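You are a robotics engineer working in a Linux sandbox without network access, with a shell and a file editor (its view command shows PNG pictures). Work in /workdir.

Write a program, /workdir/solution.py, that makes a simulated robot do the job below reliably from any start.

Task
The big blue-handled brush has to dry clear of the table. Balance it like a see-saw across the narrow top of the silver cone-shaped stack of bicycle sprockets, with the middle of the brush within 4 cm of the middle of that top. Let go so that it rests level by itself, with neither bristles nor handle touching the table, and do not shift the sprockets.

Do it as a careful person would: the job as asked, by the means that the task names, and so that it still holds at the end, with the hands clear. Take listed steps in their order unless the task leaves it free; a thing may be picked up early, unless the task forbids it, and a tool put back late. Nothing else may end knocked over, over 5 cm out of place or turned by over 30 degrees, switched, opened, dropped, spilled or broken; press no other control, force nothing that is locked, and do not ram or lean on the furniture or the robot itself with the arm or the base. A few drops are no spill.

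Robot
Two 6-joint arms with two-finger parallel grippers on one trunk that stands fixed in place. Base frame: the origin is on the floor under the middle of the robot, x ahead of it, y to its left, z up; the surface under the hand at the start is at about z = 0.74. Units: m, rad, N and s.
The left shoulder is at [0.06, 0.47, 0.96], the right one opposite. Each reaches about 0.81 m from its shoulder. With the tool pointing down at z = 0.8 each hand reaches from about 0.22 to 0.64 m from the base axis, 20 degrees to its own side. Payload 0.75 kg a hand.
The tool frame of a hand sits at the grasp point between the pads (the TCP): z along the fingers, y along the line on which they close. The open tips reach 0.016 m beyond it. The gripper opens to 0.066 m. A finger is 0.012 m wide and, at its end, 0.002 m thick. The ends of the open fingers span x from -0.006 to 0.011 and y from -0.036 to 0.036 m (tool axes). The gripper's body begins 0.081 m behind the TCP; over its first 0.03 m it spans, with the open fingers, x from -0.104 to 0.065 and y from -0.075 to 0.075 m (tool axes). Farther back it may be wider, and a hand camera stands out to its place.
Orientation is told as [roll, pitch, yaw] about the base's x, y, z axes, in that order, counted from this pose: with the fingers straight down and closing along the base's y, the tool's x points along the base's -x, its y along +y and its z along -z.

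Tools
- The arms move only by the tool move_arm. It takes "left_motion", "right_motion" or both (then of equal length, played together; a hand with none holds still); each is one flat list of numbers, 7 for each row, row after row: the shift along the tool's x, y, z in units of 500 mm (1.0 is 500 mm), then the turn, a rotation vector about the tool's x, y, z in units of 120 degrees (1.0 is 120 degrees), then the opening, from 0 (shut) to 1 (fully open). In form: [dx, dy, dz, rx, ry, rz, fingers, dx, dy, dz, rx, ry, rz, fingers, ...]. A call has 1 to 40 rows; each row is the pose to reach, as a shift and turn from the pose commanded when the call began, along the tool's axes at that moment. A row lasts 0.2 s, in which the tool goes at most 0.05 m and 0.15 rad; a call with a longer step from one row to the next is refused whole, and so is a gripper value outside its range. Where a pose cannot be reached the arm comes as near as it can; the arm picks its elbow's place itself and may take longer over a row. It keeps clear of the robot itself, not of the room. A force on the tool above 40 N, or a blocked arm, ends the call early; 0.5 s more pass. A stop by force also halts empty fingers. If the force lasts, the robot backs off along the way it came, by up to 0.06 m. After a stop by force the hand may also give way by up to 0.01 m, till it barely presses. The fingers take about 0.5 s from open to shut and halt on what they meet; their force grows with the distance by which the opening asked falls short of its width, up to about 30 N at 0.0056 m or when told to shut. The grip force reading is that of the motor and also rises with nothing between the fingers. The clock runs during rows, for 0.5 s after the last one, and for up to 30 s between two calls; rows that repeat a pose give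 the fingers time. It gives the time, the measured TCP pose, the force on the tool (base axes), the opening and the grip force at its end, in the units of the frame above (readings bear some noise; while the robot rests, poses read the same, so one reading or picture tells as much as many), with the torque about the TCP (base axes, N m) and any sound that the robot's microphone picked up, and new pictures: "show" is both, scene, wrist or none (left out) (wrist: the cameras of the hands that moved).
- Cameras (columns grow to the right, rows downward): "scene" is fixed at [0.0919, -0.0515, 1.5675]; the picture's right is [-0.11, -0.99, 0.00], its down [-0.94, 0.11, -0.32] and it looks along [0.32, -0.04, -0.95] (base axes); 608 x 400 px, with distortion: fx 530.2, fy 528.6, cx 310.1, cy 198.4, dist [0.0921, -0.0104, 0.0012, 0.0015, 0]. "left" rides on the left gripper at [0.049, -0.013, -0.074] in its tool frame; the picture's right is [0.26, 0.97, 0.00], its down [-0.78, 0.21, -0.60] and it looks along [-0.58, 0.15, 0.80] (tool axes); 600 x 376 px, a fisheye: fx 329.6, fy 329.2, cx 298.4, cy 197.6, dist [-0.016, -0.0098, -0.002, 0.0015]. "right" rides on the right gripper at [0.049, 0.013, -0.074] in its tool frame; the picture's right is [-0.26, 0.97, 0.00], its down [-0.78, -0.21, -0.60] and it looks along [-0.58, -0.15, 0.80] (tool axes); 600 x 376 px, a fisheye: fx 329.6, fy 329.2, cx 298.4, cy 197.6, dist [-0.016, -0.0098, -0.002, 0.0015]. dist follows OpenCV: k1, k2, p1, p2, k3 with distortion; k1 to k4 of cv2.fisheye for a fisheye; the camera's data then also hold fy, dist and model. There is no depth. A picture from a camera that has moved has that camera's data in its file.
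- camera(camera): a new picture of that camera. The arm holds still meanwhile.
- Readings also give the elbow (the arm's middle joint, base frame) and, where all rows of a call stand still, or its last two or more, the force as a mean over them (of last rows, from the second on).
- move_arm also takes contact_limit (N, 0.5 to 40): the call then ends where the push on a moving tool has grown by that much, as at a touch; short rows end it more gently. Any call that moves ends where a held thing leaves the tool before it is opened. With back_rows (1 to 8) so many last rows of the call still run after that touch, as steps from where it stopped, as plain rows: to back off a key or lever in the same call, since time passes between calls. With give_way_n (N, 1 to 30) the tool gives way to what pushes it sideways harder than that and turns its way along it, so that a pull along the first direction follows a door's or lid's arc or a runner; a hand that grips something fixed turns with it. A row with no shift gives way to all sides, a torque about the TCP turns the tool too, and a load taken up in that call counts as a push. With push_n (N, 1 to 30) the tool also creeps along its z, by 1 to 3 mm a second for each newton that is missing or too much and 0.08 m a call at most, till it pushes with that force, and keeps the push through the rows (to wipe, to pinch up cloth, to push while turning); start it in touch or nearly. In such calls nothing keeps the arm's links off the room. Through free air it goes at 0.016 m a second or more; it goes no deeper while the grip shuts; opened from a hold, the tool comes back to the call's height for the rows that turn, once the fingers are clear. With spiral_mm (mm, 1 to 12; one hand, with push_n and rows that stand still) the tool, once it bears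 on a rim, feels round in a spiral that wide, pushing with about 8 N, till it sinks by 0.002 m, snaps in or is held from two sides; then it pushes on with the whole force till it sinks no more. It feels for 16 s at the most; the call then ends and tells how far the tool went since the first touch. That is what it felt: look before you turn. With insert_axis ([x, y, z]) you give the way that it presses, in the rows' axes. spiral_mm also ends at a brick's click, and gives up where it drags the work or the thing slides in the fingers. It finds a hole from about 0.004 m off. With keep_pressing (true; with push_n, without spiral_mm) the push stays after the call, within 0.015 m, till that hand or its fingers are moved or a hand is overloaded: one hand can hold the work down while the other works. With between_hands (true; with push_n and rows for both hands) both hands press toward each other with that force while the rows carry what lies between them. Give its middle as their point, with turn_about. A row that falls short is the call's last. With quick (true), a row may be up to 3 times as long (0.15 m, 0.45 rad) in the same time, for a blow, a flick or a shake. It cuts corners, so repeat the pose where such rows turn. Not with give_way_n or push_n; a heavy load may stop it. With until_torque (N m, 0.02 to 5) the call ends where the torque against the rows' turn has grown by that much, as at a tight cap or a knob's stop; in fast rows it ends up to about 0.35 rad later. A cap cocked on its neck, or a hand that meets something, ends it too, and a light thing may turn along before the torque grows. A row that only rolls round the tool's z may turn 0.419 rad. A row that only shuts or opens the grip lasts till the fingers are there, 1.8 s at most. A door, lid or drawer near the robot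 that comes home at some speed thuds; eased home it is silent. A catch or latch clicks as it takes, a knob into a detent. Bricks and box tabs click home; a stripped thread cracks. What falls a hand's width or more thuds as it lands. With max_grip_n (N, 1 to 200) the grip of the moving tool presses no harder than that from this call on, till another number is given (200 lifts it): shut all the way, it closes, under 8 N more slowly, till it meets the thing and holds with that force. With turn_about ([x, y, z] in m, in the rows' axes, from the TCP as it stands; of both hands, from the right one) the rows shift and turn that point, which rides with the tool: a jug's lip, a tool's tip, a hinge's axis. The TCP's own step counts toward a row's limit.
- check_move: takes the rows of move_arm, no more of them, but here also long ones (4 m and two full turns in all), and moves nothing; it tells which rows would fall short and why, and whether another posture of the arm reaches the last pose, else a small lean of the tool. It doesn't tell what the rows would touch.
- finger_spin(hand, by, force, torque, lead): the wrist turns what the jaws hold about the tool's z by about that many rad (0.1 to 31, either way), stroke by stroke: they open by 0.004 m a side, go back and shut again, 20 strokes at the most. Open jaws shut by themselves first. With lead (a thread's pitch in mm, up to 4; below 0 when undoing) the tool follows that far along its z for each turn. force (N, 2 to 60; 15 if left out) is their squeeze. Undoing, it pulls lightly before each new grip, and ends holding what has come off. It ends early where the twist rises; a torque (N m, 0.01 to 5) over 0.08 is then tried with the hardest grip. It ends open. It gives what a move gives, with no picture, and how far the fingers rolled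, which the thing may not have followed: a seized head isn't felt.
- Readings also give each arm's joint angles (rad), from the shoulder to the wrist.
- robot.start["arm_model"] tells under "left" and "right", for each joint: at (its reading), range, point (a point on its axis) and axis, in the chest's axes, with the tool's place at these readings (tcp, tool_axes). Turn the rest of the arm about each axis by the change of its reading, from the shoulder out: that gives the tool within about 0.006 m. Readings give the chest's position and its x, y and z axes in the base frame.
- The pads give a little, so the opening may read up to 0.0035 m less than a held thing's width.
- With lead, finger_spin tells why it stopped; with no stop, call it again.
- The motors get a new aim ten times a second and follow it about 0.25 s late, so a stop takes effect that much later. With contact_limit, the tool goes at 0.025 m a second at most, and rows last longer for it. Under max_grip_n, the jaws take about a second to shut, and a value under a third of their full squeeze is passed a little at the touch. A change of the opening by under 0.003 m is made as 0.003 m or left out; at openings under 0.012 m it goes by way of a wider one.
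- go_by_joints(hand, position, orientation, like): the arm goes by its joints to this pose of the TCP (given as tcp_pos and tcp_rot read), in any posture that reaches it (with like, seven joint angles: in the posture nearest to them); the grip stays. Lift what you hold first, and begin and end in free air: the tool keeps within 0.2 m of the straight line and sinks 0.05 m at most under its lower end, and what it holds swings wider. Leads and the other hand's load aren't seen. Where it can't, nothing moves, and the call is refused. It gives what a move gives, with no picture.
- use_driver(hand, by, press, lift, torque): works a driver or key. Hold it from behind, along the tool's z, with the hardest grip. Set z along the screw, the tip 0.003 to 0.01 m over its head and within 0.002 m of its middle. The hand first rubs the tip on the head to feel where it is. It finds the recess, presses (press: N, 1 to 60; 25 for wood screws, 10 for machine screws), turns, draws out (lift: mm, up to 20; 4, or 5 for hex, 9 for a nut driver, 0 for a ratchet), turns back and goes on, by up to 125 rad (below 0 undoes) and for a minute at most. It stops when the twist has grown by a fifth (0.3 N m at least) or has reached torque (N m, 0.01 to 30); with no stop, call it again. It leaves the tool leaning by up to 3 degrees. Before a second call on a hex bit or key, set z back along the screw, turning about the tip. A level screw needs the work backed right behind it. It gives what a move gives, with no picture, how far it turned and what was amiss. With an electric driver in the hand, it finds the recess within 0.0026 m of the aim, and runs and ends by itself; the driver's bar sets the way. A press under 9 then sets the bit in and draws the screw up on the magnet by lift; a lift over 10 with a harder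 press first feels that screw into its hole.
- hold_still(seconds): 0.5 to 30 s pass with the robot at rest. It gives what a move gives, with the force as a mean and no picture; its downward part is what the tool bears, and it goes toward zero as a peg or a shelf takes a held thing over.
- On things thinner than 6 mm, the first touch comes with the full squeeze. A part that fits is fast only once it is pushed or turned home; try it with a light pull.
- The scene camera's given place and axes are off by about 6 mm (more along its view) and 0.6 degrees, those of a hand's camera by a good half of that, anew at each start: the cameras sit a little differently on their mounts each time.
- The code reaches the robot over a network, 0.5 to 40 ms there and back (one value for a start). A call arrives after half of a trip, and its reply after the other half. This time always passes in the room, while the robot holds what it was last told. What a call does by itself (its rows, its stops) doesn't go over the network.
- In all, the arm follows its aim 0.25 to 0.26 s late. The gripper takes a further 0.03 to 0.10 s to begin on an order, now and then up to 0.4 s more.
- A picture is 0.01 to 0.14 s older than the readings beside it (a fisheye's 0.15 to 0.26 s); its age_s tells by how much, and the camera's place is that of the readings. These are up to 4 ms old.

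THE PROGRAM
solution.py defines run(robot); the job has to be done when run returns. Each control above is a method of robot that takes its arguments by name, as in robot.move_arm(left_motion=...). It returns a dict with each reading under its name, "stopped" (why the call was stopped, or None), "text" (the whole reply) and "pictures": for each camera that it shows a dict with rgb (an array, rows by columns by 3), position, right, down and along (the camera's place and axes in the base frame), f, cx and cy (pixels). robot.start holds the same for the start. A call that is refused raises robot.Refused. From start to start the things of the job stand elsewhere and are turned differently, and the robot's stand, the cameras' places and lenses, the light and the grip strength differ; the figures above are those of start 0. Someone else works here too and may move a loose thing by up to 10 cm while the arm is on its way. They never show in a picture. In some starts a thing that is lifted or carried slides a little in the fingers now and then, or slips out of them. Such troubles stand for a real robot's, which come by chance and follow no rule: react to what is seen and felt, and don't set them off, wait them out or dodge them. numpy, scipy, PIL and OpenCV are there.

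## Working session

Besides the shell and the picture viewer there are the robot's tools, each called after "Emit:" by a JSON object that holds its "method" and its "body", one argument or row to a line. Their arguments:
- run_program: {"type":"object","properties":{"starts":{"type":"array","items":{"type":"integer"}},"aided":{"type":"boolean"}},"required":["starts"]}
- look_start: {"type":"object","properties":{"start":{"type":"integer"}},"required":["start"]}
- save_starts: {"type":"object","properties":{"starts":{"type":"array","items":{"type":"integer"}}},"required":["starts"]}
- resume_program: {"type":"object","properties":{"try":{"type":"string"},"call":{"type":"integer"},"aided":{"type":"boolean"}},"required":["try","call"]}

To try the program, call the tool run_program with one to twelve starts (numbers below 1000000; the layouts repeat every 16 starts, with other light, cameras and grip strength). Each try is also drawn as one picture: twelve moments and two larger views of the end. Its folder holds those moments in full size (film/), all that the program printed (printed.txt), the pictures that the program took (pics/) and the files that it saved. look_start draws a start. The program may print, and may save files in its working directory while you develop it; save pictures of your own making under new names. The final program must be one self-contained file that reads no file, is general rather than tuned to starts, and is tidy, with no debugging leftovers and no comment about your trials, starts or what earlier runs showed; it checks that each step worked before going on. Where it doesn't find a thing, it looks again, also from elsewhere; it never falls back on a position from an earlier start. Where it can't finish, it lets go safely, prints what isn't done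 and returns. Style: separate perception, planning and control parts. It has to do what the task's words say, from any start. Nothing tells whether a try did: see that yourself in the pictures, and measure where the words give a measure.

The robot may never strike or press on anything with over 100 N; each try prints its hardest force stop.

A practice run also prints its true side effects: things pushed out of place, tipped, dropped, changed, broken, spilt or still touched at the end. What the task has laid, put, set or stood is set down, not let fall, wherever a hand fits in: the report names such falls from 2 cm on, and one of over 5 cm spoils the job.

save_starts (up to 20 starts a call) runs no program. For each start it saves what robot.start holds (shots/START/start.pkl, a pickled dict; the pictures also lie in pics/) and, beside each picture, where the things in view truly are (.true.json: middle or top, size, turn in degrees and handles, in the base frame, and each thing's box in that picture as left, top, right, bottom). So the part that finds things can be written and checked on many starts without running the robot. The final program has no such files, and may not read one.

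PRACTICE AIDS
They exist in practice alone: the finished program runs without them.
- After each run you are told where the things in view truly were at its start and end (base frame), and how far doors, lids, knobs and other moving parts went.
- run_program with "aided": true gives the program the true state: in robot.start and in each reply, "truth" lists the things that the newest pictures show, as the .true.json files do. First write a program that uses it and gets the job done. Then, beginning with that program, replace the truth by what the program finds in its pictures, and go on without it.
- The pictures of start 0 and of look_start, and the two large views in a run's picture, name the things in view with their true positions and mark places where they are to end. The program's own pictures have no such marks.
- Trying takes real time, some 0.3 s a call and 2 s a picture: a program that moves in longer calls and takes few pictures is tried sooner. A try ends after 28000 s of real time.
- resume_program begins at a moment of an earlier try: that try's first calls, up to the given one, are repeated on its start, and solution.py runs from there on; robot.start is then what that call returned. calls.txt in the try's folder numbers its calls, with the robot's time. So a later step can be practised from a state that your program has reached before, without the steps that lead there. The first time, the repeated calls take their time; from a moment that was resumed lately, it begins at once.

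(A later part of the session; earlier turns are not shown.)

Emit:
{"method": "run_program", "body": {
  "starts": [120,121,122,123,124,125,126,127]
}}

```text
start 120: the program ran to its end; ended at 56 s after 37 calls; force stops 0; side effects: none; picture: runs/021_start120/film.png
truly, at the start (base frame, m): degreasing brush middle [0.28, -0.139, 0.748], turned -43.0 degrees; freewheel middle [0.315, 0.118, 0.757], turned -38.0 degrees; plus key middle [0.566, -0.154, 0.785], slid to -0.0 (shut 0.0, open 0.002); power key middle [0.553, -0.156, 0.771], slid to -0.0 (shut 0.0, open 0.002); minus key middle [0.54, -0.158, 0.757], slid to -0.0 (shut 0.0, open 0.002); handlebar display middle [0.583, -0.181, 0.767], turned -90.0 degrees; freewheel sprockets middle [0.315, 0.118, 0.752], turned to 0.0 degrees (shut 0.0, open 360.0); display lead middle [0.573, -0.061, 0.752]; grease brush middle [0.38, 0.22, 0.746], turned -10.0 degrees; zip slider middle [0.608, -0.287, 0.765], slid to 0.0 (shut 0.0, open 0.197); throttle grip middle [0.654, -0.069, 0.76], turned to -0.0 degrees (shut 0.0, open 65.0); hose clamp middle [0.719, -0.146, 0.75], turned -90.0 degrees; torque arm middle [0.728, -0.135, 0.742], turned -90.0 degrees; axle plate middle [0.731, -0.156, 0.742], turned -90.0 degrees; twist throttle middle [0.73, -0.065, 0.761], turned -78.0 degrees; left clamp band middle [0.739, -0.143, 0.75], turned to -0.0 degrees (shut 0.0, open 15.0)
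truly, at the end (base frame, m): degreasing brush middle [0.316, 0.122, 0.782], turned -97.0 degrees; freewheel middle [0.315, 0.118, 0.757], turned -38.0 degrees; grease brush middle [0.38, 0.22, 0.746], turned -10.0 degrees; display plug middle [0.575, 0.296, 0.744], turned 180.0 degrees; freewheel sprockets middle [0.315, 0.118, 0.752], turned to 0.0 degrees (shut 0.0, open 360.0); handlebar display middle [0.583, -0.181, 0.767], turned -90.0 degrees; minus key middle [0.54, -0.158, 0.757], slid to -0.0 (shut 0.0, open 0.002); case lid middle [0.718, -0.362, 0.78], turned to -0.0 degrees (shut 0.0, open 170.0); zip case middle [0.718, -0.362, 0.754], turned -78.0 degrees
truly, parts that move: plus key slides from 0 (shut) to 2 (open) mm: -0 at the start, -0 to -0 on the way, -0 at the end; power key slides from 0 (shut) to 2 (open) mm: -0 at the start, -0 to -0 on the way, -0 at the end; minus key slides from 0 (shut) to 2 (open) mm: -0 at the start, -0 to -0 on the way, -0 at the end; freewheel sprockets turns from 0 (shut) to 360 (open) degrees: 0 at the start, 0 to 0 on the way, 0 at the end; zip slider slides from 0 (shut) to 197 (open) mm: 0 at the start, 0 to 0 on the way, 0 at the end; throttle grip turns from 0 (shut) to 65 (open) degrees: -0 at the start, -0 to -0 on the way, -0 at the end; left clamp band turns from 0 (shut) to 15 (open) degrees: -0 at the start, -0 to -0 on the way, -0 at the end; case lid turns from 0 (shut) to 170 (open) degrees: -0 at the start, -0 to -0 on the way, -0 at the end
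Done: the brush rests level on the sprocket stack.

start 121: the program ran to its end; ended at 55 s after 36 calls; force stops 0; side effects: none; picture: runs/021_start121/film.png
truly, at the start (base frame, m): degreasing brush middle [0.347, -0.133, 0.748], turned 42.0 degrees; freewheel middle [0.42, 0.022, 0.757], turned -7.0 degrees; freewheel sprockets middle [0.42, 0.022, 0.752], turned to 0.0 degrees (shut 0.0, open 360.0); plus key middle [0.566, -0.104, 0.785], slid to -0.0 (shut 0.0, open 0.002); power key middle [0.553, -0.106, 0.771], slid to -0.0 (shut 0.0, open 0.002); handlebar display middle [0.583, -0.131, 0.767], turned -90.0 degrees; minus key middle [0.54, -0.107, 0.757], slid to -0.0 (shut 0.0, open 0.002); zip slider middle [0.608, -0.237, 0.765], slid to 0.0 (shut 0.0, open 0.197); display lead middle [0.573, -0.011, 0.752]; grease brush middle [0.38, 0.27, 0.746], turned -10.0 degrees; throttle grip middle [0.654, -0.019, 0.76], turned to -0.0 degrees (shut 0.0, open 65.0); case lid middle [0.718, -0.312, 0.78], turned to -0.0 degrees (shut 0.0, open 170.0); hose clamp middle [0.719, -0.096, 0.75], turned -90.0 degrees; zip case middle [0.718, -0.312, 0.754], turned -78.0 degrees; hose clamp middle [0.749, -0.161, 0.75], turned -90.0 degrees; torque arm middle [0.728, -0.085, 0.742], turned -90.0 degrees
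truly, at the end (base frame, m): degreasing brush middle [0.417, 0.029, 0.782], turned -88.0 degrees; freewheel middle [0.42, 0.022, 0.757], turned -7.0 degrees; grease brush middle [0.38, 0.27, 0.746], turned -10.0 degrees; display plug middle [0.575, 0.346, 0.744], turned 180.0 degrees; zip slider middle [0.608, -0.237, 0.765], slid to 0.0 (shut 0.0, open 0.197); handlebar display middle [0.583, -0.131, 0.767], turned -90.0 degrees; case lid middle [0.718, -0.312, 0.78], turned to -0.0 degrees (shut 0.0, open 170.0)
truly, parts that move: freewheel sprockets turns from 0 (shut) to 360 (open) degrees: 0 at the start, 0 to 0 on the way, 0 at the end; plus key slides from 0 (shut) to 2 (open) mm: -0 at the start, -0 to -0 on the way, -0 at the end; power key slides from 0 (shut) to 2 (open) mm: -0 at the start, -0 to -0 on the way, -0 at the end; minus key slides from 0 (shut) to 2 (open) mm: -0 at the start, -0 to -0 on the way, -0 at the end; zip slider slides from 0 (shut) to 197 (open) mm: 0 at the start, 0 to 0 on the way, 0 at the end; throttle grip turns from 0 (shut) to 65 (open) degrees: -0 at the start, -0 to -0 on the way, -0 at the end; case lid turns from 0 (shut) to 170 (open) degrees: -0 at the start, -0 to -0 on the way, -0 at the end; left clamp screw turns from 0 (shut) to 360 (open) degrees: 0 at the start, 0 to 0 on the way, 0 at the end
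Done: the brush rests level on the sprocket stack.

start 122: the program ran to its end; ended at 94 s after 66 calls; force stops 0; side effects: none; picture: runs/021_start122/film.png
truly, at the start (base frame, m): degreasing brush middle [0.291, -0.143, 0.748], turned -149.0 degrees; freewheel middle [0.395, 0.116, 0.757], turned 14.0 degrees; freewheel sprockets middle [0.395, 0.116, 0.752], turned to 0.0 degrees (shut 0.0, open 360.0); power key middle [0.553, -0.056, 0.771], slid to -0.0 (shut 0.0, open 0.002); minus key middle [0.54, -0.058, 0.757], slid to -0.0 (shut 0.0, open 0.002); plus key middle [0.566, -0.054, 0.785], slid to -0.0 (shut 0.0, open 0.002); handlebar display middle [0.583, -0.081, 0.767], turned -90.0 degrees; grease brush middle [0.38, 0.32, 0.746], turned -10.0 degrees; zip slider middle [0.608, -0.187, 0.765], slid to 0.0 (shut 0.0, open 0.197); display lead middle [0.573, 0.039, 0.752]; throttle grip middle [0.654, 0.031, 0.76], turned to -0.0 degrees (shut 0.0, open 65.0); case lid middle [0.718, -0.262, 0.78], turned to -0.0 degrees (shut 0.0, open 170.0); zip case middle [0.718, -0.262, 0.754], turned -78.0 degrees; throttle lead middle [0.714, 0.252, 0.744]; twist throttle middle [0.73, 0.035, 0.761], turned -78.0 degrees; hose clamp middle [0.719, -0.046, 0.75], turned -90.0 degrees
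truly, at the end (base frame, m): degreasing brush middle [0.325, 0.186, 0.782], turned -87.0 degrees; freewheel middle [0.326, 0.185, 0.757], turned 10.0 degrees; grease brush middle [0.38, 0.32, 0.746], turned -10.0 degrees; display plug middle [0.575, 0.396, 0.744], turned 180.0 degrees; freewheel sprockets middle [0.326, 0.185, 0.752], turned to 0.1 degrees (shut 0.0, open 360.0); cut-off brake middle [0.618, -0.708, 0.756], turned -90.0 degrees; zip slider middle [0.608, -0.187, 0.765], slid to 0.0 (shut 0.0, open 0.197)
truly, parts that move: freewheel sprockets turns from 0 (shut) to 360 (open) degrees: 0 at the start, 0 to 0.7 on the way, 0.1 at the end; power key slides from 0 (shut) to 2 (open) mm: -0 at the start, -0 to -0 on the way, -0 at the end; minus key slides from 0 (shut) to 2 (open) mm: -0 at the start, -0 to -0 on the way, -0 at the end; plus key slides from 0 (shut) to 2 (open) mm: -0 at the start, -0 to -0 on the way, -0 at the end; zip slider slides from 0 (shut) to 197 (open) mm: 0 at the start, 0 to 0 on the way, 0 at the end; throttle grip turns from 0 (shut) to 65 (open) degrees: -0 at the start, -0 to -0 on the way, -0 at the end; case lid turns from 0 (shut) to 170 (open) degrees: -0 at the start, -0 to -0 on the way, -0 at the end; left clamp screw turns from 0 (shut) to 360 (open) degrees: 0 at the start, 0 to 0 on the way, 0 at the end
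Looking again: the stack is not where it was.
Done: the brush rests level on the sprocket stack.

start 123: the program ran to its end; ended at 72 s after 40 calls; force stops 0; side effects: none; picture: runs/021_start123/film.png
truly, at the start (base frame, m): degreasing brush middle [0.392, -0.232, 0.748], turned 155.0 degrees; freewheel middle [0.373, 0.012, 0.757], turned -46.0 degrees; freewheel sprockets middle [0.373, 0.012, 0.752], turned to 0.0 degrees (shut 0.0, open 360.0); grease brush middle [0.43, 0.22, 0.746], turned -10.0 degrees; zip slider middle [0.658, -0.287, 0.765], slid to 0.0 (shut 0.0, open 0.197); handlebar display middle [0.633, -0.181, 0.767], turned -90.0 degrees; plus key middle [0.616, -0.154, 0.785], slid to -0.0 (shut 0.0, open 0.002); power key middle [0.603, -0.156, 0.771], slid to -0.0 (shut 0.0, open 0.002); minus key middle [0.59, -0.158, 0.757], slid to -0.0 (shut 0.0, open 0.002); display lead middle [0.623, -0.061, 0.752]; case lid middle [0.768, -0.362, 0.78], turned to -0.0 degrees (shut 0.0, open 170.0); zip case middle [0.768, -0.362, 0.754], turned -78.0 degrees; throttle grip middle [0.704, -0.069, 0.76], turned to -0.0 degrees (shut 0.0, open 65.0); hose clamp middle [0.799, -0.211, 0.75], turned -90.0 degrees; hose clamp middle [0.769, -0.146, 0.75], turned -90.0 degrees; axle plate middle [0.801, -0.217, 0.742], turned -90.0 degrees
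truly, at the end (base frame, m): degreasing brush middle [0.377, 0.018, 0.782], turned -97.0 degrees; freewheel middle [0.373, 0.012, 0.757], turned -46.0 degrees; grease brush middle [0.43, 0.22, 0.746], turned -10.0 degrees; display plug middle [0.625, 0.296, 0.744], turned 180.0 degrees; zip slider middle [0.658, -0.287, 0.765], slid to 0.0 (shut 0.0, open 0.197); handlebar display middle [0.633, -0.181, 0.767], turned -90.0 degrees; minus key middle [0.59, -0.158, 0.757], slid to -0.0 (shut 0.0, open 0.002); power key middle [0.603, -0.156, 0.771], slid to -0.0 (shut 0.0, open 0.002); plus key middle [0.616, -0.154, 0.785], slid to -0.0 (shut 0.0, open 0.002)
truly, parts that move: freewheel sprockets turns from 0 (shut) to 360 (open) degrees: 0 at the start, 0 to 0 on the way, -0 at the end; zip slider slides from 0 (shut) to 197 (open) mm: 0 at the start, 0 to 0 on the way, 0 at the end; plus key slides from 0 (shut) to 2 (open) mm: -0 at the start, -0 to -0 on the way, -0 at the end; power key slides from 0 (shut) to 2 (open) mm: -0 at the start, -0 to -0 on the way, -0 at the end; minus key slides from 0 (shut) to 2 (open) mm: -0 at the start, -0 to -0 on the way, -0 at the end; case lid turns from 0 (shut) to 170 (open) degrees: -0 at the start, -0 to -0 on the way, -0 at the end; throttle grip turns from 0 (shut) to 65 (open) degrees: -0 at the start, -0 to -0 on the way, -0 at the end; left clamp screw turns from 0 (shut) to 360 (open) degrees: 0 at the start, 0 to 0 on the way, 0 at the end
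Done: the brush rests level on the sprocket stack.

start 124: the program ran to its end; ended at 55 s after 36 calls; force stops 0; side effects: none; picture: runs/021_start124/film.png
truly, at the start (base frame, m): degreasing brush middle [0.31, -0.143, 0.748], turned 33.0 degrees; freewheel middle [0.32, 0.064, 0.757], turned 35.0 degrees; freewheel sprockets middle [0.32, 0.064, 0.752], turned to -0.0 degrees (shut 0.0, open 360.0); grease brush middle [0.38, 0.32, 0.746], turned -10.0 degrees; display lead middle [0.573, 0.039, 0.752]; plus key middle [0.566, -0.054, 0.785], slid to -0.0 (shut 0.0, open 0.002); power key middle [0.553, -0.056, 0.771], slid to -0.0 (shut 0.0, open 0.002); minus key middle [0.54, -0.057, 0.757], slid to -0.0 (shut 0.0, open 0.002); throttle grip middle [0.654, 0.031, 0.76], turned to -0.0 degrees (shut 0.0, open 65.0); handlebar display middle [0.583, -0.081, 0.767], turned -90.0 degrees; zip slider middle [0.608, -0.187, 0.765], slid to 0.0 (shut 0.0, open 0.197); throttle lead middle [0.714, 0.253, 0.744]; twist throttle middle [0.73, 0.035, 0.761], turned -78.0 degrees; hose clamp middle [0.719, -0.046, 0.75], turned -90.0 degrees; torque arm middle [0.728, -0.035, 0.742], turned -90.0 degrees
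truly, at the end (base frame, m): degreasing brush middle [0.319, 0.072, 0.781], turned -86.0 degrees; freewheel middle [0.32, 0.064, 0.757], turned 35.0 degrees; grease brush middle [0.38, 0.32, 0.746], turned -10.0 degrees; display plug middle [0.575, 0.396, 0.744], turned 180.0 degrees; cut-off brake middle [0.618, -0.708, 0.756], turned -90.0 degrees; zip slider middle [0.608, -0.187, 0.765], slid to 0.0 (shut 0.0, open 0.197); freewheel sprockets middle [0.32, 0.064, 0.752], turned to 0.0 degrees (shut 0.0, open 360.0)
truly, parts that move: freewheel sprockets turns from 0 (shut) to 360 (open) degrees: -0 at the start, -0 to -0 on the way, 0 at the end; plus key slides from 0 (shut) to 2 (open) mm: -0 at the start, -0 to -0 on the way, -0 at the end; power key slides from 0 (shut) to 2 (open) mm: -0 at the start, -0 to -0 on the way, -0 at the end; minus key slides from 0 (shut) to 2 (open) mm: -0 at the start, -0 to -0 on the way, -0 at the end; throttle grip turns from 0 (shut) to 65 (open) degrees: -0 at the start, -0 to -0 on the way, -0 at the end; zip slider slides from 0 (shut) to 197 (open) mm: 0 at the start, 0 to 0 on the way, 0 at the end; left clamp screw turns from 0 (shut) to 360 (open) degrees: 0 at the start, 0 to 0 on the way, 0 at the end; left clamp band turns from 0 (shut) to 15 (open) degrees: -0 at the start, -0 to -0 on the way, -0 at the end
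Done: the brush rests level on the sprocket stack.

start 125: the program ran to its end; ended at 96 s after 69 calls; force stops 0; side effects: none; picture: runs/021_start125/film.png
truly, at the start (base frame, m): degreasing brush middle [0.31, -0.193, 0.748], turned -117.0 degrees; freewheel middle [0.31, 0.151, 0.757], turned 28.0 degrees; freewheel sprockets middle [0.31, 0.151, 0.752], turned to 0.0 degrees (shut 0.0, open 360.0); plus key middle [0.516, -0.104, 0.785], slid to -0.0 (shut 0.0, open 0.002); power key middle [0.503, -0.106, 0.771], slid to -0.0 (shut 0.0, open 0.002); grease brush middle [0.33, 0.27, 0.746], turned -10.0 degrees; minus key middle [0.49, -0.107, 0.757], slid to -0.0 (shut 0.0, open 0.002); handlebar display middle [0.533, -0.131, 0.767], turned -90.0 degrees; display lead middle [0.523, -0.011, 0.752]; zip slider middle [0.558, -0.237, 0.765], slid to 0.0 (shut 0.0, open 0.197); throttle grip middle [0.604, -0.019, 0.76], turned to -0.0 degrees (shut 0.0, open 65.0); display plug middle [0.525, 0.346, 0.744], turned 180.0 degrees; throttle lead middle [0.664, 0.203, 0.744]; hose clamp middle [0.669, -0.096, 0.75], turned -90.0 degrees; twist throttle middle [0.68, -0.015, 0.761], turned -78.0 degrees
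truly, at the end (base frame, m): degreasing brush middle [0.307, 0.154, 0.782], turned -54.0 degrees; freewheel middle [0.31, 0.151, 0.757], turned 28.0 degrees; grease brush middle [0.33, 0.27, 0.746], turned -10.0 degrees; display plug middle [0.525, 0.346, 0.744], turned 180.0 degrees; zip slider middle [0.558, -0.237, 0.765], slid to 0.0 (shut 0.0, open 0.197); freewheel sprockets middle [0.31, 0.151, 0.752], turned to 0.0 degrees (shut 0.0, open 360.0); case lid middle [0.668, -0.312, 0.78], turned to -0.0 degrees (shut 0.0, open 170.0); zip case middle [0.668, -0.312, 0.754], turned -78.0 degrees; handlebar display middle [0.533, -0.131, 0.767], turned -90.0 degrees; cut-off brake middle [0.568, -0.758, 0.756], turned -90.0 degrees; minus key middle [0.49, -0.107, 0.757], slid to -0.0 (shut 0.0, open 0.002); power key middle [0.503, -0.106, 0.771], slid to -0.0 (shut 0.0, open 0.002); plus key middle [0.516, -0.104, 0.785], slid to -0.0 (shut 0.0, open 0.002)
truly, parts that move: freewheel sprockets turns from 0 (shut) to 360 (open) degrees: 0 at the start, 0 to 0 on the way, 0 at the end; plus key slides from 0 (shut) to 2 (open) mm: -0 at the start, -0 to -0 on the way, -0 at the end; power key slides from 0 (shut) to 2 (open) mm: -0 at the start, -0 to -0 on the way, -0 at the end; minus key slides from 0 (shut) to 2 (open) mm: -0 at the start, -0 to -0 on the way, -0 at the end; zip slider slides from 0 (shut) to 197 (open) mm: 0 at the start, 0 to 0 on the way, 0 at the end; throttle grip turns from 0 (shut) to 65 (open) degrees: -0 at the start, -0 to -0 on the way, -0 at the end; case lid turns from 0 (shut) to 170 (open) degrees: -0 at the start, -0 to -0 on the way, -0 at the end; right clamp screw turns from 0 (shut) to 360 (open) degrees: -0 at the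 start, -0 to -0 on the way, -0 at the end
Looking again: the brush has moved.
Done: the brush rests level on the sprocket stack.

start 126: the program ran to its end; ended at 84 s after 59 calls; force stops 0; side effects: none; picture: runs/021_start126/film.png
truly, at the start (base frame, m): degreasing brush middle [0.381, -0.104, 0.748], turned -68.0 degrees; freewheel middle [0.405, 0.137, 0.758], turned 3.0 degrees; freewheel sprockets middle [0.405, 0.137, 0.753], turned to 0.1 degrees (shut 0.0, open 360.0); grease brush middle [0.33, 0.27, 0.746], turned -10.0 degrees; plus key middle [0.516, -0.104, 0.785], slid to -0.0 (shut 0.0, open 0.002); power key middle [0.503, -0.106, 0.771], slid to -0.0 (shut 0.0, open 0.002); minus key middle [0.49, -0.107, 0.757], slid to -0.0 (shut 0.0, open 0.002); handlebar display middle [0.533, -0.131, 0.767], turned -90.0 degrees; display plug middle [0.525, 0.346, 0.744], turned 180.0 degrees; zip slider middle [0.558, -0.237, 0.765], slid to 0.0 (shut 0.0, open 0.197); display lead middle [0.523, -0.011, 0.752]; throttle lead middle [0.664, 0.203, 0.744]; throttle grip middle [0.604, -0.019, 0.76], turned to -0.0 degrees (shut 0.0, open 65.0); hose clamp middle [0.669, -0.096, 0.75], turned -90.0 degrees; twist throttle middle [0.68, -0.015, 0.761], turned -78.0 degrees; torque arm middle [0.678, -0.085, 0.742], turned -90.0 degrees
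truly, at the end (base frame, m): degreasing brush middle [0.406, 0.144, 0.782], turned -110.0 degrees; freewheel middle [0.405, 0.137, 0.758], turned 3.0 degrees; grease brush middle [0.33, 0.27, 0.746], turned -10.0 degrees; display plug middle [0.525, 0.346, 0.744], turned 180.0 degrees; zip slider middle [0.558, -0.237, 0.765], slid to 0.0 (shut 0.0, open 0.197); freewheel sprockets middle [0.405, 0.137, 0.753], turned to 0.0 degrees (shut 0.0, open 360.0); case lid middle [0.668, -0.312, 0.78], turned to -0.0 degrees (shut 0.0, open 170.0); handlebar display middle [0.533, -0.131, 0.767], turned -90.0 degrees; zip case middle [0.668, -0.312, 0.754], turned -78.0 degrees; cut-off brake middle [0.568, -0.758, 0.756], turned -90.0 degrees; minus key middle [0.49, -0.107, 0.757], slid to -0.0 (shut 0.0, open 0.002); power key middle [0.503, -0.106, 0.771], slid to -0.0 (shut 0.0, open 0.002); plus key middle [0.516, -0.104, 0.785], slid to -0.0 (shut 0.0, open 0.002)
truly, parts that move: freewheel sprockets turns from 0 (shut) to 360 (open) degrees: 0.1 at the start, 0 to 0.1 on the way, 0 at the end; plus key slides from 0 (shut) to 2 (open) mm: -0 at the start, -0 to -0 on the way, -0 at the end; power key slides from 0 (shut) to 2 (open) mm: -0 at the start, -0 to -0 on the way, -0 at the end; minus key slides from 0 (shut) to 2 (open) mm: -0 at the start, -0 to -0 on the way, -0 at the end; zip slider slides from 0 (shut) to 197 (open) mm: 0 at the start, 0 to 0 on the way, 0 at the end; throttle grip turns from 0 (shut) to 65 (open) degrees: -0 at the start, -0 to -0 on the way, -0 at the end; case lid turns from 0 (shut) to 170 (open) degrees: -0 at the start, -0 to -0 on the way, -0 at the end; left clamp band turns from 0 (shut) to 15 (open) degrees: -0 at the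 start, -0 to -0 on the way, -0 at the end
Done: the brush rests level on the sprocket stack.

start 127: the program ran to its end; ended at 146 s after 80 calls; force stops 0; side effects: none; picture: runs/021_start127/film.png
truly, at the start (base frame, m): degreasing brush middle [0.357, -0.259, 0.748], turned 147.0 degrees; freewheel middle [0.383, -0.029, 0.757], turned -169.0 degrees; freewheel sprockets middle [0.383, -0.029, 0.752], turned to 0.0 degrees (shut 0.0, open 360.0); zip slider middle [0.608, -0.237, 0.765], slid to 0.0 (shut 0.0, open 0.197); handlebar display middle [0.583, -0.131, 0.767], turned -90.0 degrees; power key middle [0.553, -0.106, 0.771], slid to -0.0 (shut 0.0, open 0.002); minus key middle [0.54, -0.108, 0.757], slid to -0.0 (shut 0.0, open 0.002); plus key middle [0.566, -0.104, 0.785], slid to -0.0 (shut 0.0, open 0.002); display lead middle [0.573, -0.011, 0.752]; grease brush middle [0.38, 0.27, 0.746], turned -10.0 degrees
truly, at the end (base frame, m): degreasing brush middle [0.386, -0.026, 0.782], turned -91.0 degrees; freewheel middle [0.383, -0.029, 0.757], turned -169.0 degrees; grease brush middle [0.38, 0.27, 0.746], turned -10.0 degrees; display plug middle [0.575, 0.346, 0.744], turned 180.0 degrees; zip slider middle [0.608, -0.237, 0.765], slid to 0.0 (shut 0.0, open 0.197); handlebar display middle [0.583, -0.131, 0.767], turned -90.0 degrees; case lid middle [0.718, -0.312, 0.78], turned to -0.0 degrees (shut 0.0, open 170.0); minus key middle [0.54, -0.108, 0.757], slid to -0.0 (shut 0.0, open 0.002); power key middle [0.553, -0.106, 0.771], slid to -0.0 (shut 0.0, open 0.002); zip case middle [0.718, -0.312, 0.754], turned -78.0 degrees
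truly, parts that move: freewheel sprockets turns from 0 (shut) to 360 (open) degrees: 0 at the start, 0 to 0 on the way, 0 at the end; zip slider slides from 0 (shut) to 197 (open) mm: 0 at the start, 0 to 0 on the way, 0 at the end; power key slides from 0 (shut) to 2 (open) mm: -0 at the start, -0 to -0 on the way, -0 at the end; minus key slides from 0 (shut) to 2 (open) mm: -0 at the start, -0 to -0 on the way, -0 at the end; plus key slides from 0 (shut) to 2 (open) mm: -0 at the start, -0 to -0 on the way, -0 at the end; case lid turns from 0 (shut) to 170 (open) degrees: -0 at the start, -0 to -0 on the way, -0 at the end; throttle grip turns from 0 (shut) to 65 (open) degrees: -0 at the start, -0 to -0 on the way, -0 at the end; left clamp screw turns from 0 (shut) to 360 (open) degrees: 0 at the start, 0 to 0 on the way, 0 at the end
Looking again: the brush has moved.
Looking again: the brush does not sit firmly in the fingers.
Done: the brush rests level on the sprocket stack.
```

```bash
cd /workdir/dev; python3 rep.py 1 021_start120 021_start122 021_start125 021_start127
```

```text
== 021_start120
  3 survey                 brush ok 0.95 157 p 0 r 0 
  3 survey                 brush ok 0.95 156 p 0 r 0 
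  3 survey                 stack ok 0.99 119 rel [-145.2  210.8   -5.2] z 0.775 
  6 inspect                brush ok 0.96 157 p 1 r -1 hand@[ 48.7  -5.  102.1] 
  6 inspect                stack NO 0.33  14 rel [-117.4  439.8   31.2] z 0.775 
  8 locate_stack           stack ok 1.00 107 rel [-159.3  194.5   29.4] z 0.776 
 GRASP right (0.027, -1, 0.26, 0.0) [ 4.7 -1.7 -6.8] 61
 11 _pk/pick/_line_up      brush ok 0.92 122 p 1 r -2 hand@[31.1  4.2 24.4] 
 14 _pk/pick/_line_up      brush ok 0.92 122 p 1 r -3 hand@[26.2 -0.2 22.1] 
 17 _pk/pick/_line_up      brush ok 0.85 113 p 1 r -3 hand@[26.9 -0.4 -5.9] 
 19 _pk/pick/_check_load   brush ok 0.89 119 p 1 r -5 hand@[25.8 -0.2 -7. ] 
 22 _pk/pick/_check_load   brush ok 0.86 115 p 1 r -4 hand@[26.3 -0.4 -6.6] 
 25 balance/_check_load    brush ok 0.89 118 p 0 r -0 hand@[27.1 -0.9 -6.5] 
 25 balance/_check_load    stack ok 0.90  18 rel [  6.2  -0.2 -26.7] z 0.776 
 28 balance/_check_load    brush ok 0.89 117 p 0 r 0 hand@[27.2 -1.1 -6.3] 
 28 balance/_check_load    stack ok 1.00  17 rel [  4.6   0.1 -12.9] z 0.776 
 35 inspect                brush ok 0.92 142 p 3 r 2 hand@[160.7 -32.7 105.4] 
 35 inspect                stack ok 1.00  49 rel [12.1 -0.1 -4.4] z 0.777 
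 37 survey                 brush ok 0.88 120 p -4 r 18 
 37 survey                 brush ok 0.90 148 p -0 r -0 
 37 survey                 stack ok 0.92  48 rel [ 5.9 -2.3 -7. ] z 0.774 
== 021_start122
  3 survey                 brush ok 0.91 154 p -0 r 0 
  3 survey                 brush ok 0.93 156 p 0 r -0 
  3 survey                 stack ok 0.93 112 rel [-227.9 -163.6   -4.8] z 0.775 
  5 inspect                brush ok 1.00 160 p -2 r -1 hand@[ 44.7  19.5 103.6] 
  5 inspect                stack NO 0.78  14 rel [-76.3 416.3  22.6] z 0.775 
 GRASP right (0.027, -1, 0.0, 0.0) [ 1.2  0.9 -3.5] 63
  9 _pk/pick/_line_up      brush ok 0.95 124 p -2 r -1 hand@[23.6 -0.7 20.4] 
 12 _pk/pick/_line_up      brush ok 0.88 112 p -2 r -2 hand@[28.1 -0.2 -6.1] 
 14 _pk/pick/_check_load   brush ok 0.91 115 p -2 r -3 hand@[28.4 -0.2 -5.5] 
 17 _pk/pick/_check_load   brush ok 0.91 118 p -3 r -2 hand@[27.9  0.  -5.9] 
 19 lay/_check_load        brush ok 0.92 120 p 1 r -1 hand@[29.2 -0.4 -7.3] 
 19 lay/_check_load        stack NO 0.41  18 rel [-252.9  408.8  -24.5] z 0.777 
 29 survey                 brush ok 0.86 146 p 0 r 0 
 29 survey                 brush ok 0.89 151 p 0 r -0 
 29 survey                 stack ok 0.91 109 rel [-114.9  102.8   -5.3] z 0.775 
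 31 inspect                brush ok 0.99 163 p 1 r -1 hand@[-64.2  18.9 102.3] 
 31 inspect                stack ok 0.99 101 rel [-110.6   91.5   23.5] z 0.775 
 33 locate_stack           stack ok 0.98  64 rel [-179.3   45.7   31.6] z 0.783 
 36 survey                 brush ok 0.86 147 p 0 r 0 
 36 survey                 brush ok 0.89 151 p 0 r -0 
 36 survey                 stack ok 0.93 111 rel [-195.8   46.1   -5.2] z 0.775 
 38 inspect                brush ok 0.99 163 p 1 r -1 hand@[-61.1  18.8 103.1] 
 38 inspect                stack NO 1.00  17 rel [-188.4   37.3   22.5] z 0.774 
 40 locate_stack           stack ok 1.00  88 rel [-188.2   53.3   30.4] z 0.782 
 GRASP left (0.027, 1, 0.26, 0.0) [-2.7  1.7  0.9] 63
 44 _pk/pick/_line_up      brush ok 0.95  83 p 1 r -2 hand@[31.7 -1.9 24. ] 
 46 _pk/pick/_line_up      brush ok 0.97  95 p 2 r -3 hand@[26.1 -4.  -6. ] 
 48 _pk/pick/_check_load   brush ok 0.98  89 p 1 r -4 hand@[26.8  0.1 -6.3] 
 51 _pk/pick/_check_load   brush ok 0.99  89 p 1 r -5 hand@[27.2  0.5 -6.8] 
 54 balance/_check_load    brush ok 1.00  90 p -0 r -0 hand@[27.8  0.7 -6.8] 
 54 balance/_check_load    stack ok 0.87  13 rel [  3.4  -0.3 -28.2] z 0.781 
 57 balance/_check_load    brush ok 0.99  89 p -0 r 0 hand@[27.4  0.5 -7. ] 
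 57 balance/_check_load    stack ok 1.00  15 rel [  5.2   0.1 -15.3] z 0.780 
 64 inspect                brush ok 0.99 164 p 4 r -1 hand@[-53.2   1.5 111.1] 
 64 inspect                stack ok 1.00  48 rel [ 3.6 -0.8 -9.2] z 0.779 
 66 survey                 brush ok 0.86 116 p -7 r 27 
 66 survey                 brush ok 0.88 151 p -0 r 0 
 66 survey                 stack ok 0.77  34 rel [ 2.7 -1.3 -7.3] z 0.774 
== 021_start125
  3 survey                 brush ok 0.94 161 p 0 r 0 
  3 survey                 brush ok 0.93 150 p -17 r -0 
  3 survey                 stack ok 0.98 118 rel [-300.1 -109.5  -95.5] z 0.775 
  5 inspect                brush ok 0.97 160 p 5 r -0 hand@[ 51.6 -19.5  98.3] 
  5 inspect                stack NO 0.56  14 rel [-269.  -140.5   43.8] z 0.774 
 GRASP right (0.027, -1, 0.0, 0.0) [ 0.6 -0.1 -2.3] 63
  8 _pk/pick/_line_up      brush NO 0.00   0 p 5 r -0 hand@[28.8  0.2 22.2] 
 11 survey                 brush ok 0.89 152 p 0 r 0 
 11 survey                 brush ok 0.82 139 p -0 r -0 
 11 survey                 stack ok 0.99 119 rel [-256.7  -72.4   -5.5] z 0.775 
 13 inspect                brush ok 0.97 159 p 4 r -0 hand@[ 50.4 -18.1 101.3] 
 13 inspect                stack ok 1.00  32 rel [-235.5  -78.8   39.7] z 0.773 
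 GRASP right (0.027, -1, -0.26, 0.0) [ 0.6 -0.1 -2.3] 63
 17 _pk/pick/_line_up      brush ok 0.96 128 p 5 r -0 hand@[33.4  3.3 20.7] 
 20 _pk/pick/_line_up      brush ok 0.98 130 p 5 r -0 hand@[29.3 -0.9 21.2] 
 22 _pk/pick/_line_up      brush ok 0.95 102 p 5 r -0 hand@[27.2  2.  -7.3] 
 24 _pk/pick/_check_load   brush ok 0.94 106 p 6 r -0 hand@[27.3 -0.6 -7.9] 
 27 _pk/pick/_check_load   brush ok 0.92 110 p 12 r -2 hand@[26.3 -0.6 -6.2] 
 30 lay/_check_load        brush ok 0.97 116 p 0 r 1 hand@[26.6  0.4 -6. ] 
 30 lay/_check_load        stack ok 0.93  28 rel [-115.9   95.9  -46. ] z 0.768 
 39 survey                 brush ok 0.88 150 p 0 r 0 
 39 survey                 brush ok 0.82 138 p -0 r -0 
 39 survey                 stack ok 0.99 119 rel [-123.1  102.3   -5.5] z 0.775 
 41 inspect                brush ok 1.00 167 p -0 r -2 hand@[-51.4   0.2  98.8] 
 41 inspect                stack ok 0.94  85 rel [-127.4   93.9   24.5] z 0.775 
 43 locate_stack           stack ok 1.00  94 rel [-126.9  105.4   26.1] z 0.777 
 GRASP left (0.027, 1, 0.26, 0.0) [ 1.3 -3.5 -3.1] 64
 46 _pk/pick/_line_up      brush ok 0.99  92 p 0 r -2 hand@[27.9 -9.  24.3] 
 48 _pk/pick/_line_up      brush ok 1.00  87 p 0 r -3 hand@[28.6 -2.  23.8] 
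 50 _pk/pick/_line_up      brush ok 0.98  97 p 0 r -3 hand@[25.8 -1.2 -5.5] 
 52 _pk/pick/_check_load   brush ok 0.97  91 p 1 r -4 hand@[26.  -0.3 -5.7] 
 55 _pk/pick/_check_load   brush ok 0.96  77 p 1 r -4 hand@[26.4 -0.  -5.9] 
 58 balance/_check_load    brush ok 0.96  90 p 0 r 0 hand@[26.6 -0.3 -6.4] 
 58 balance/_check_load    stack ok 0.95  18 rel [  5.4  -0.1 -28.7] z 0.777 
 60 balance/_check_load    brush ok 0.97  87 p -0 r -0 hand@[26.1  0.4 -5.8] 
 60 balance/_check_load    stack ok 1.00  18 rel [  5.8   1.9 -14.5] z 0.777 
 67 inspect                brush ok 0.99 163 p 3 r -1 hand@[-54.1   8.  108.3] 
 67 inspect                stack ok 1.00  50 rel [ 5.5 -1.3 -9.4] z 0.778 
 69 survey                 brush ok 0.96 130 p -0 r -0 
 69 survey                 brush ok 0.93 159 p 0 r 0 
 69 survey                 stack ok 0.96  46 rel [ 4.7  0.2 -7.2] z 0.774 
== 021_start127
  3 survey                 brush ok 0.94 156 p 0 r -0 
  3 survey                 brush ok 0.95 158 p -0 r -0 
  3 survey                 stack ok 1.00 120 rel [ 111.  -204.8   -6. ] z 0.774 
  6 inspect                brush ok 0.99 150 p -3 r 1 hand@[-40.7  -2.7  96.6] 
  6 inspect                stack NO 0.52  37 rel [-120.1 -233.4   17. ] z 0.776 
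  8 locate_stack           stack ok 1.00  88 rel [ 108.1 -203.1   27. ] z 0.774 
 GRASP right (0.027, 1, 0.26, 0.0) [-1.1  3.  -1.8] 63
 11 _pk/pick/_line_up      brush NO 0.04   4 p -4 r 0 hand@[30.  18.3 18.3] 
 15 survey                 brush ok 0.99 163 p 0 r -0 
 15 survey                 brush ok 0.99 163 p -0 r -0 
 15 survey                 stack ok 0.97 117 rel [  32.8 -152.2   -6. ] z 0.774 
 18 inspect                brush ok 0.97 143 p -4 r 0 hand@[-38.3  -4.9 100.1] 
 18 inspect                stack ok 0.97  37 rel [  24.6 -148.4   21.6] z 0.774 
 20 locate_stack           stack ok 1.00  91 rel [  33.9 -147.1   23.8] z 0.776 
 GRASP right (0.027, 1, 0.26, 0.0) [-1.1  3.  -1.8] 63
 23 _pk/pick/_line_up      brush ok 0.93  86 p -3 r 1 hand@[16.2 -3.7 24.7] 
 25 _pk/pick/_line_up      brush ok 0.93  81 p -2 r 1 hand@[25.8  0.6 21.7] 
 27 _pk/pick/_line_up      brush ok 0.94  83 p -2 r 2 hand@[25.5  2.2 -6.2] 
 29 _pk/pick/_check_load   brush ok 0.97  73 p -2 r 2 hand@[25.9 -0.1 -6.4] 
 32 _pk/pick/_check_load   brush ok 0.98  46 p 15 r 2 hand@[ 23.5  -0.8 -12.9] 
 43 survey                 brush ok 0.96 157 p 0 r -0 
 43 survey                 brush ok 0.96 157 p -0 r -0 
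 43 survey                 stack ok 0.99 119 rel [  32.1 -155.9   -5.9] z 0.774 
 46 inspect                brush ok 0.98 145 p -4 r 0 hand@[-39.6  -5.5  96.9] 
 46 inspect                stack ok 0.97  33 rel [  23.5 -152.2   21.7] z 0.775 
 49 locate_stack           stack ok 0.94  87 rel [  28.3 -156.5   24.7] z 0.777 
 GRASP right (0.027, 1, 0.0, 0.0) [-1.1  3.  -1.8] 63
 53 _pk/pick/_line_up      brush ok 0.95  91 p -3 r 0 hand@[17.1  1.2 22.3] 
 56 _pk/pick/_line_up      brush ok 0.98  87 p -3 r 1 hand@[26.1 -0.1 20.9] 
 58 _pk/pick/_line_up      brush ok 0.98  87 p -3 r 1 hand@[24.9 -0.6 -6.1] 
 60 _pk/pick/_check_load   brush ok 0.99  84 p -2 r 1 hand@[24.6 -0.  -6. ] 
 63 _pk/pick/_check_load   brush ok 0.97  56 p -4 r 1 hand@[24.9 -0.3 -6.7] 
 67 balance/_check_load    brush ok 0.97  87 p 2 r -0 hand@[26.7  1.2 -6.5] 
 67 balance/_check_load    stack ok 1.00  14 rel [  6.4   0.4 -27.4] z 0.777 
 70 balance/_check_load    brush ok 0.98  89 p 2 r 0 hand@[26.3  1.  -4.9] 
 70 balance/_check_load    stack ok 0.89  25 rel [  4.1  -0.7 -12.7] z 0.775 
 77 inspect                brush ok 1.00 164 p 7 r 1 hand@[-36.4 -14.4 108.1] 
 77 inspect                stack ok 1.00  49 rel [ 6.5 -0.9 -9.1] z 0.777 
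 80 survey                 brush ok 0.71  97 p -2 r 5 
 80 survey                 brush ok 0.69 115 p -0 r -0 
 80 survey                 stack ok 0.78  39 rel [ 1.5 -0.8 -7.1] z 0.774 
```

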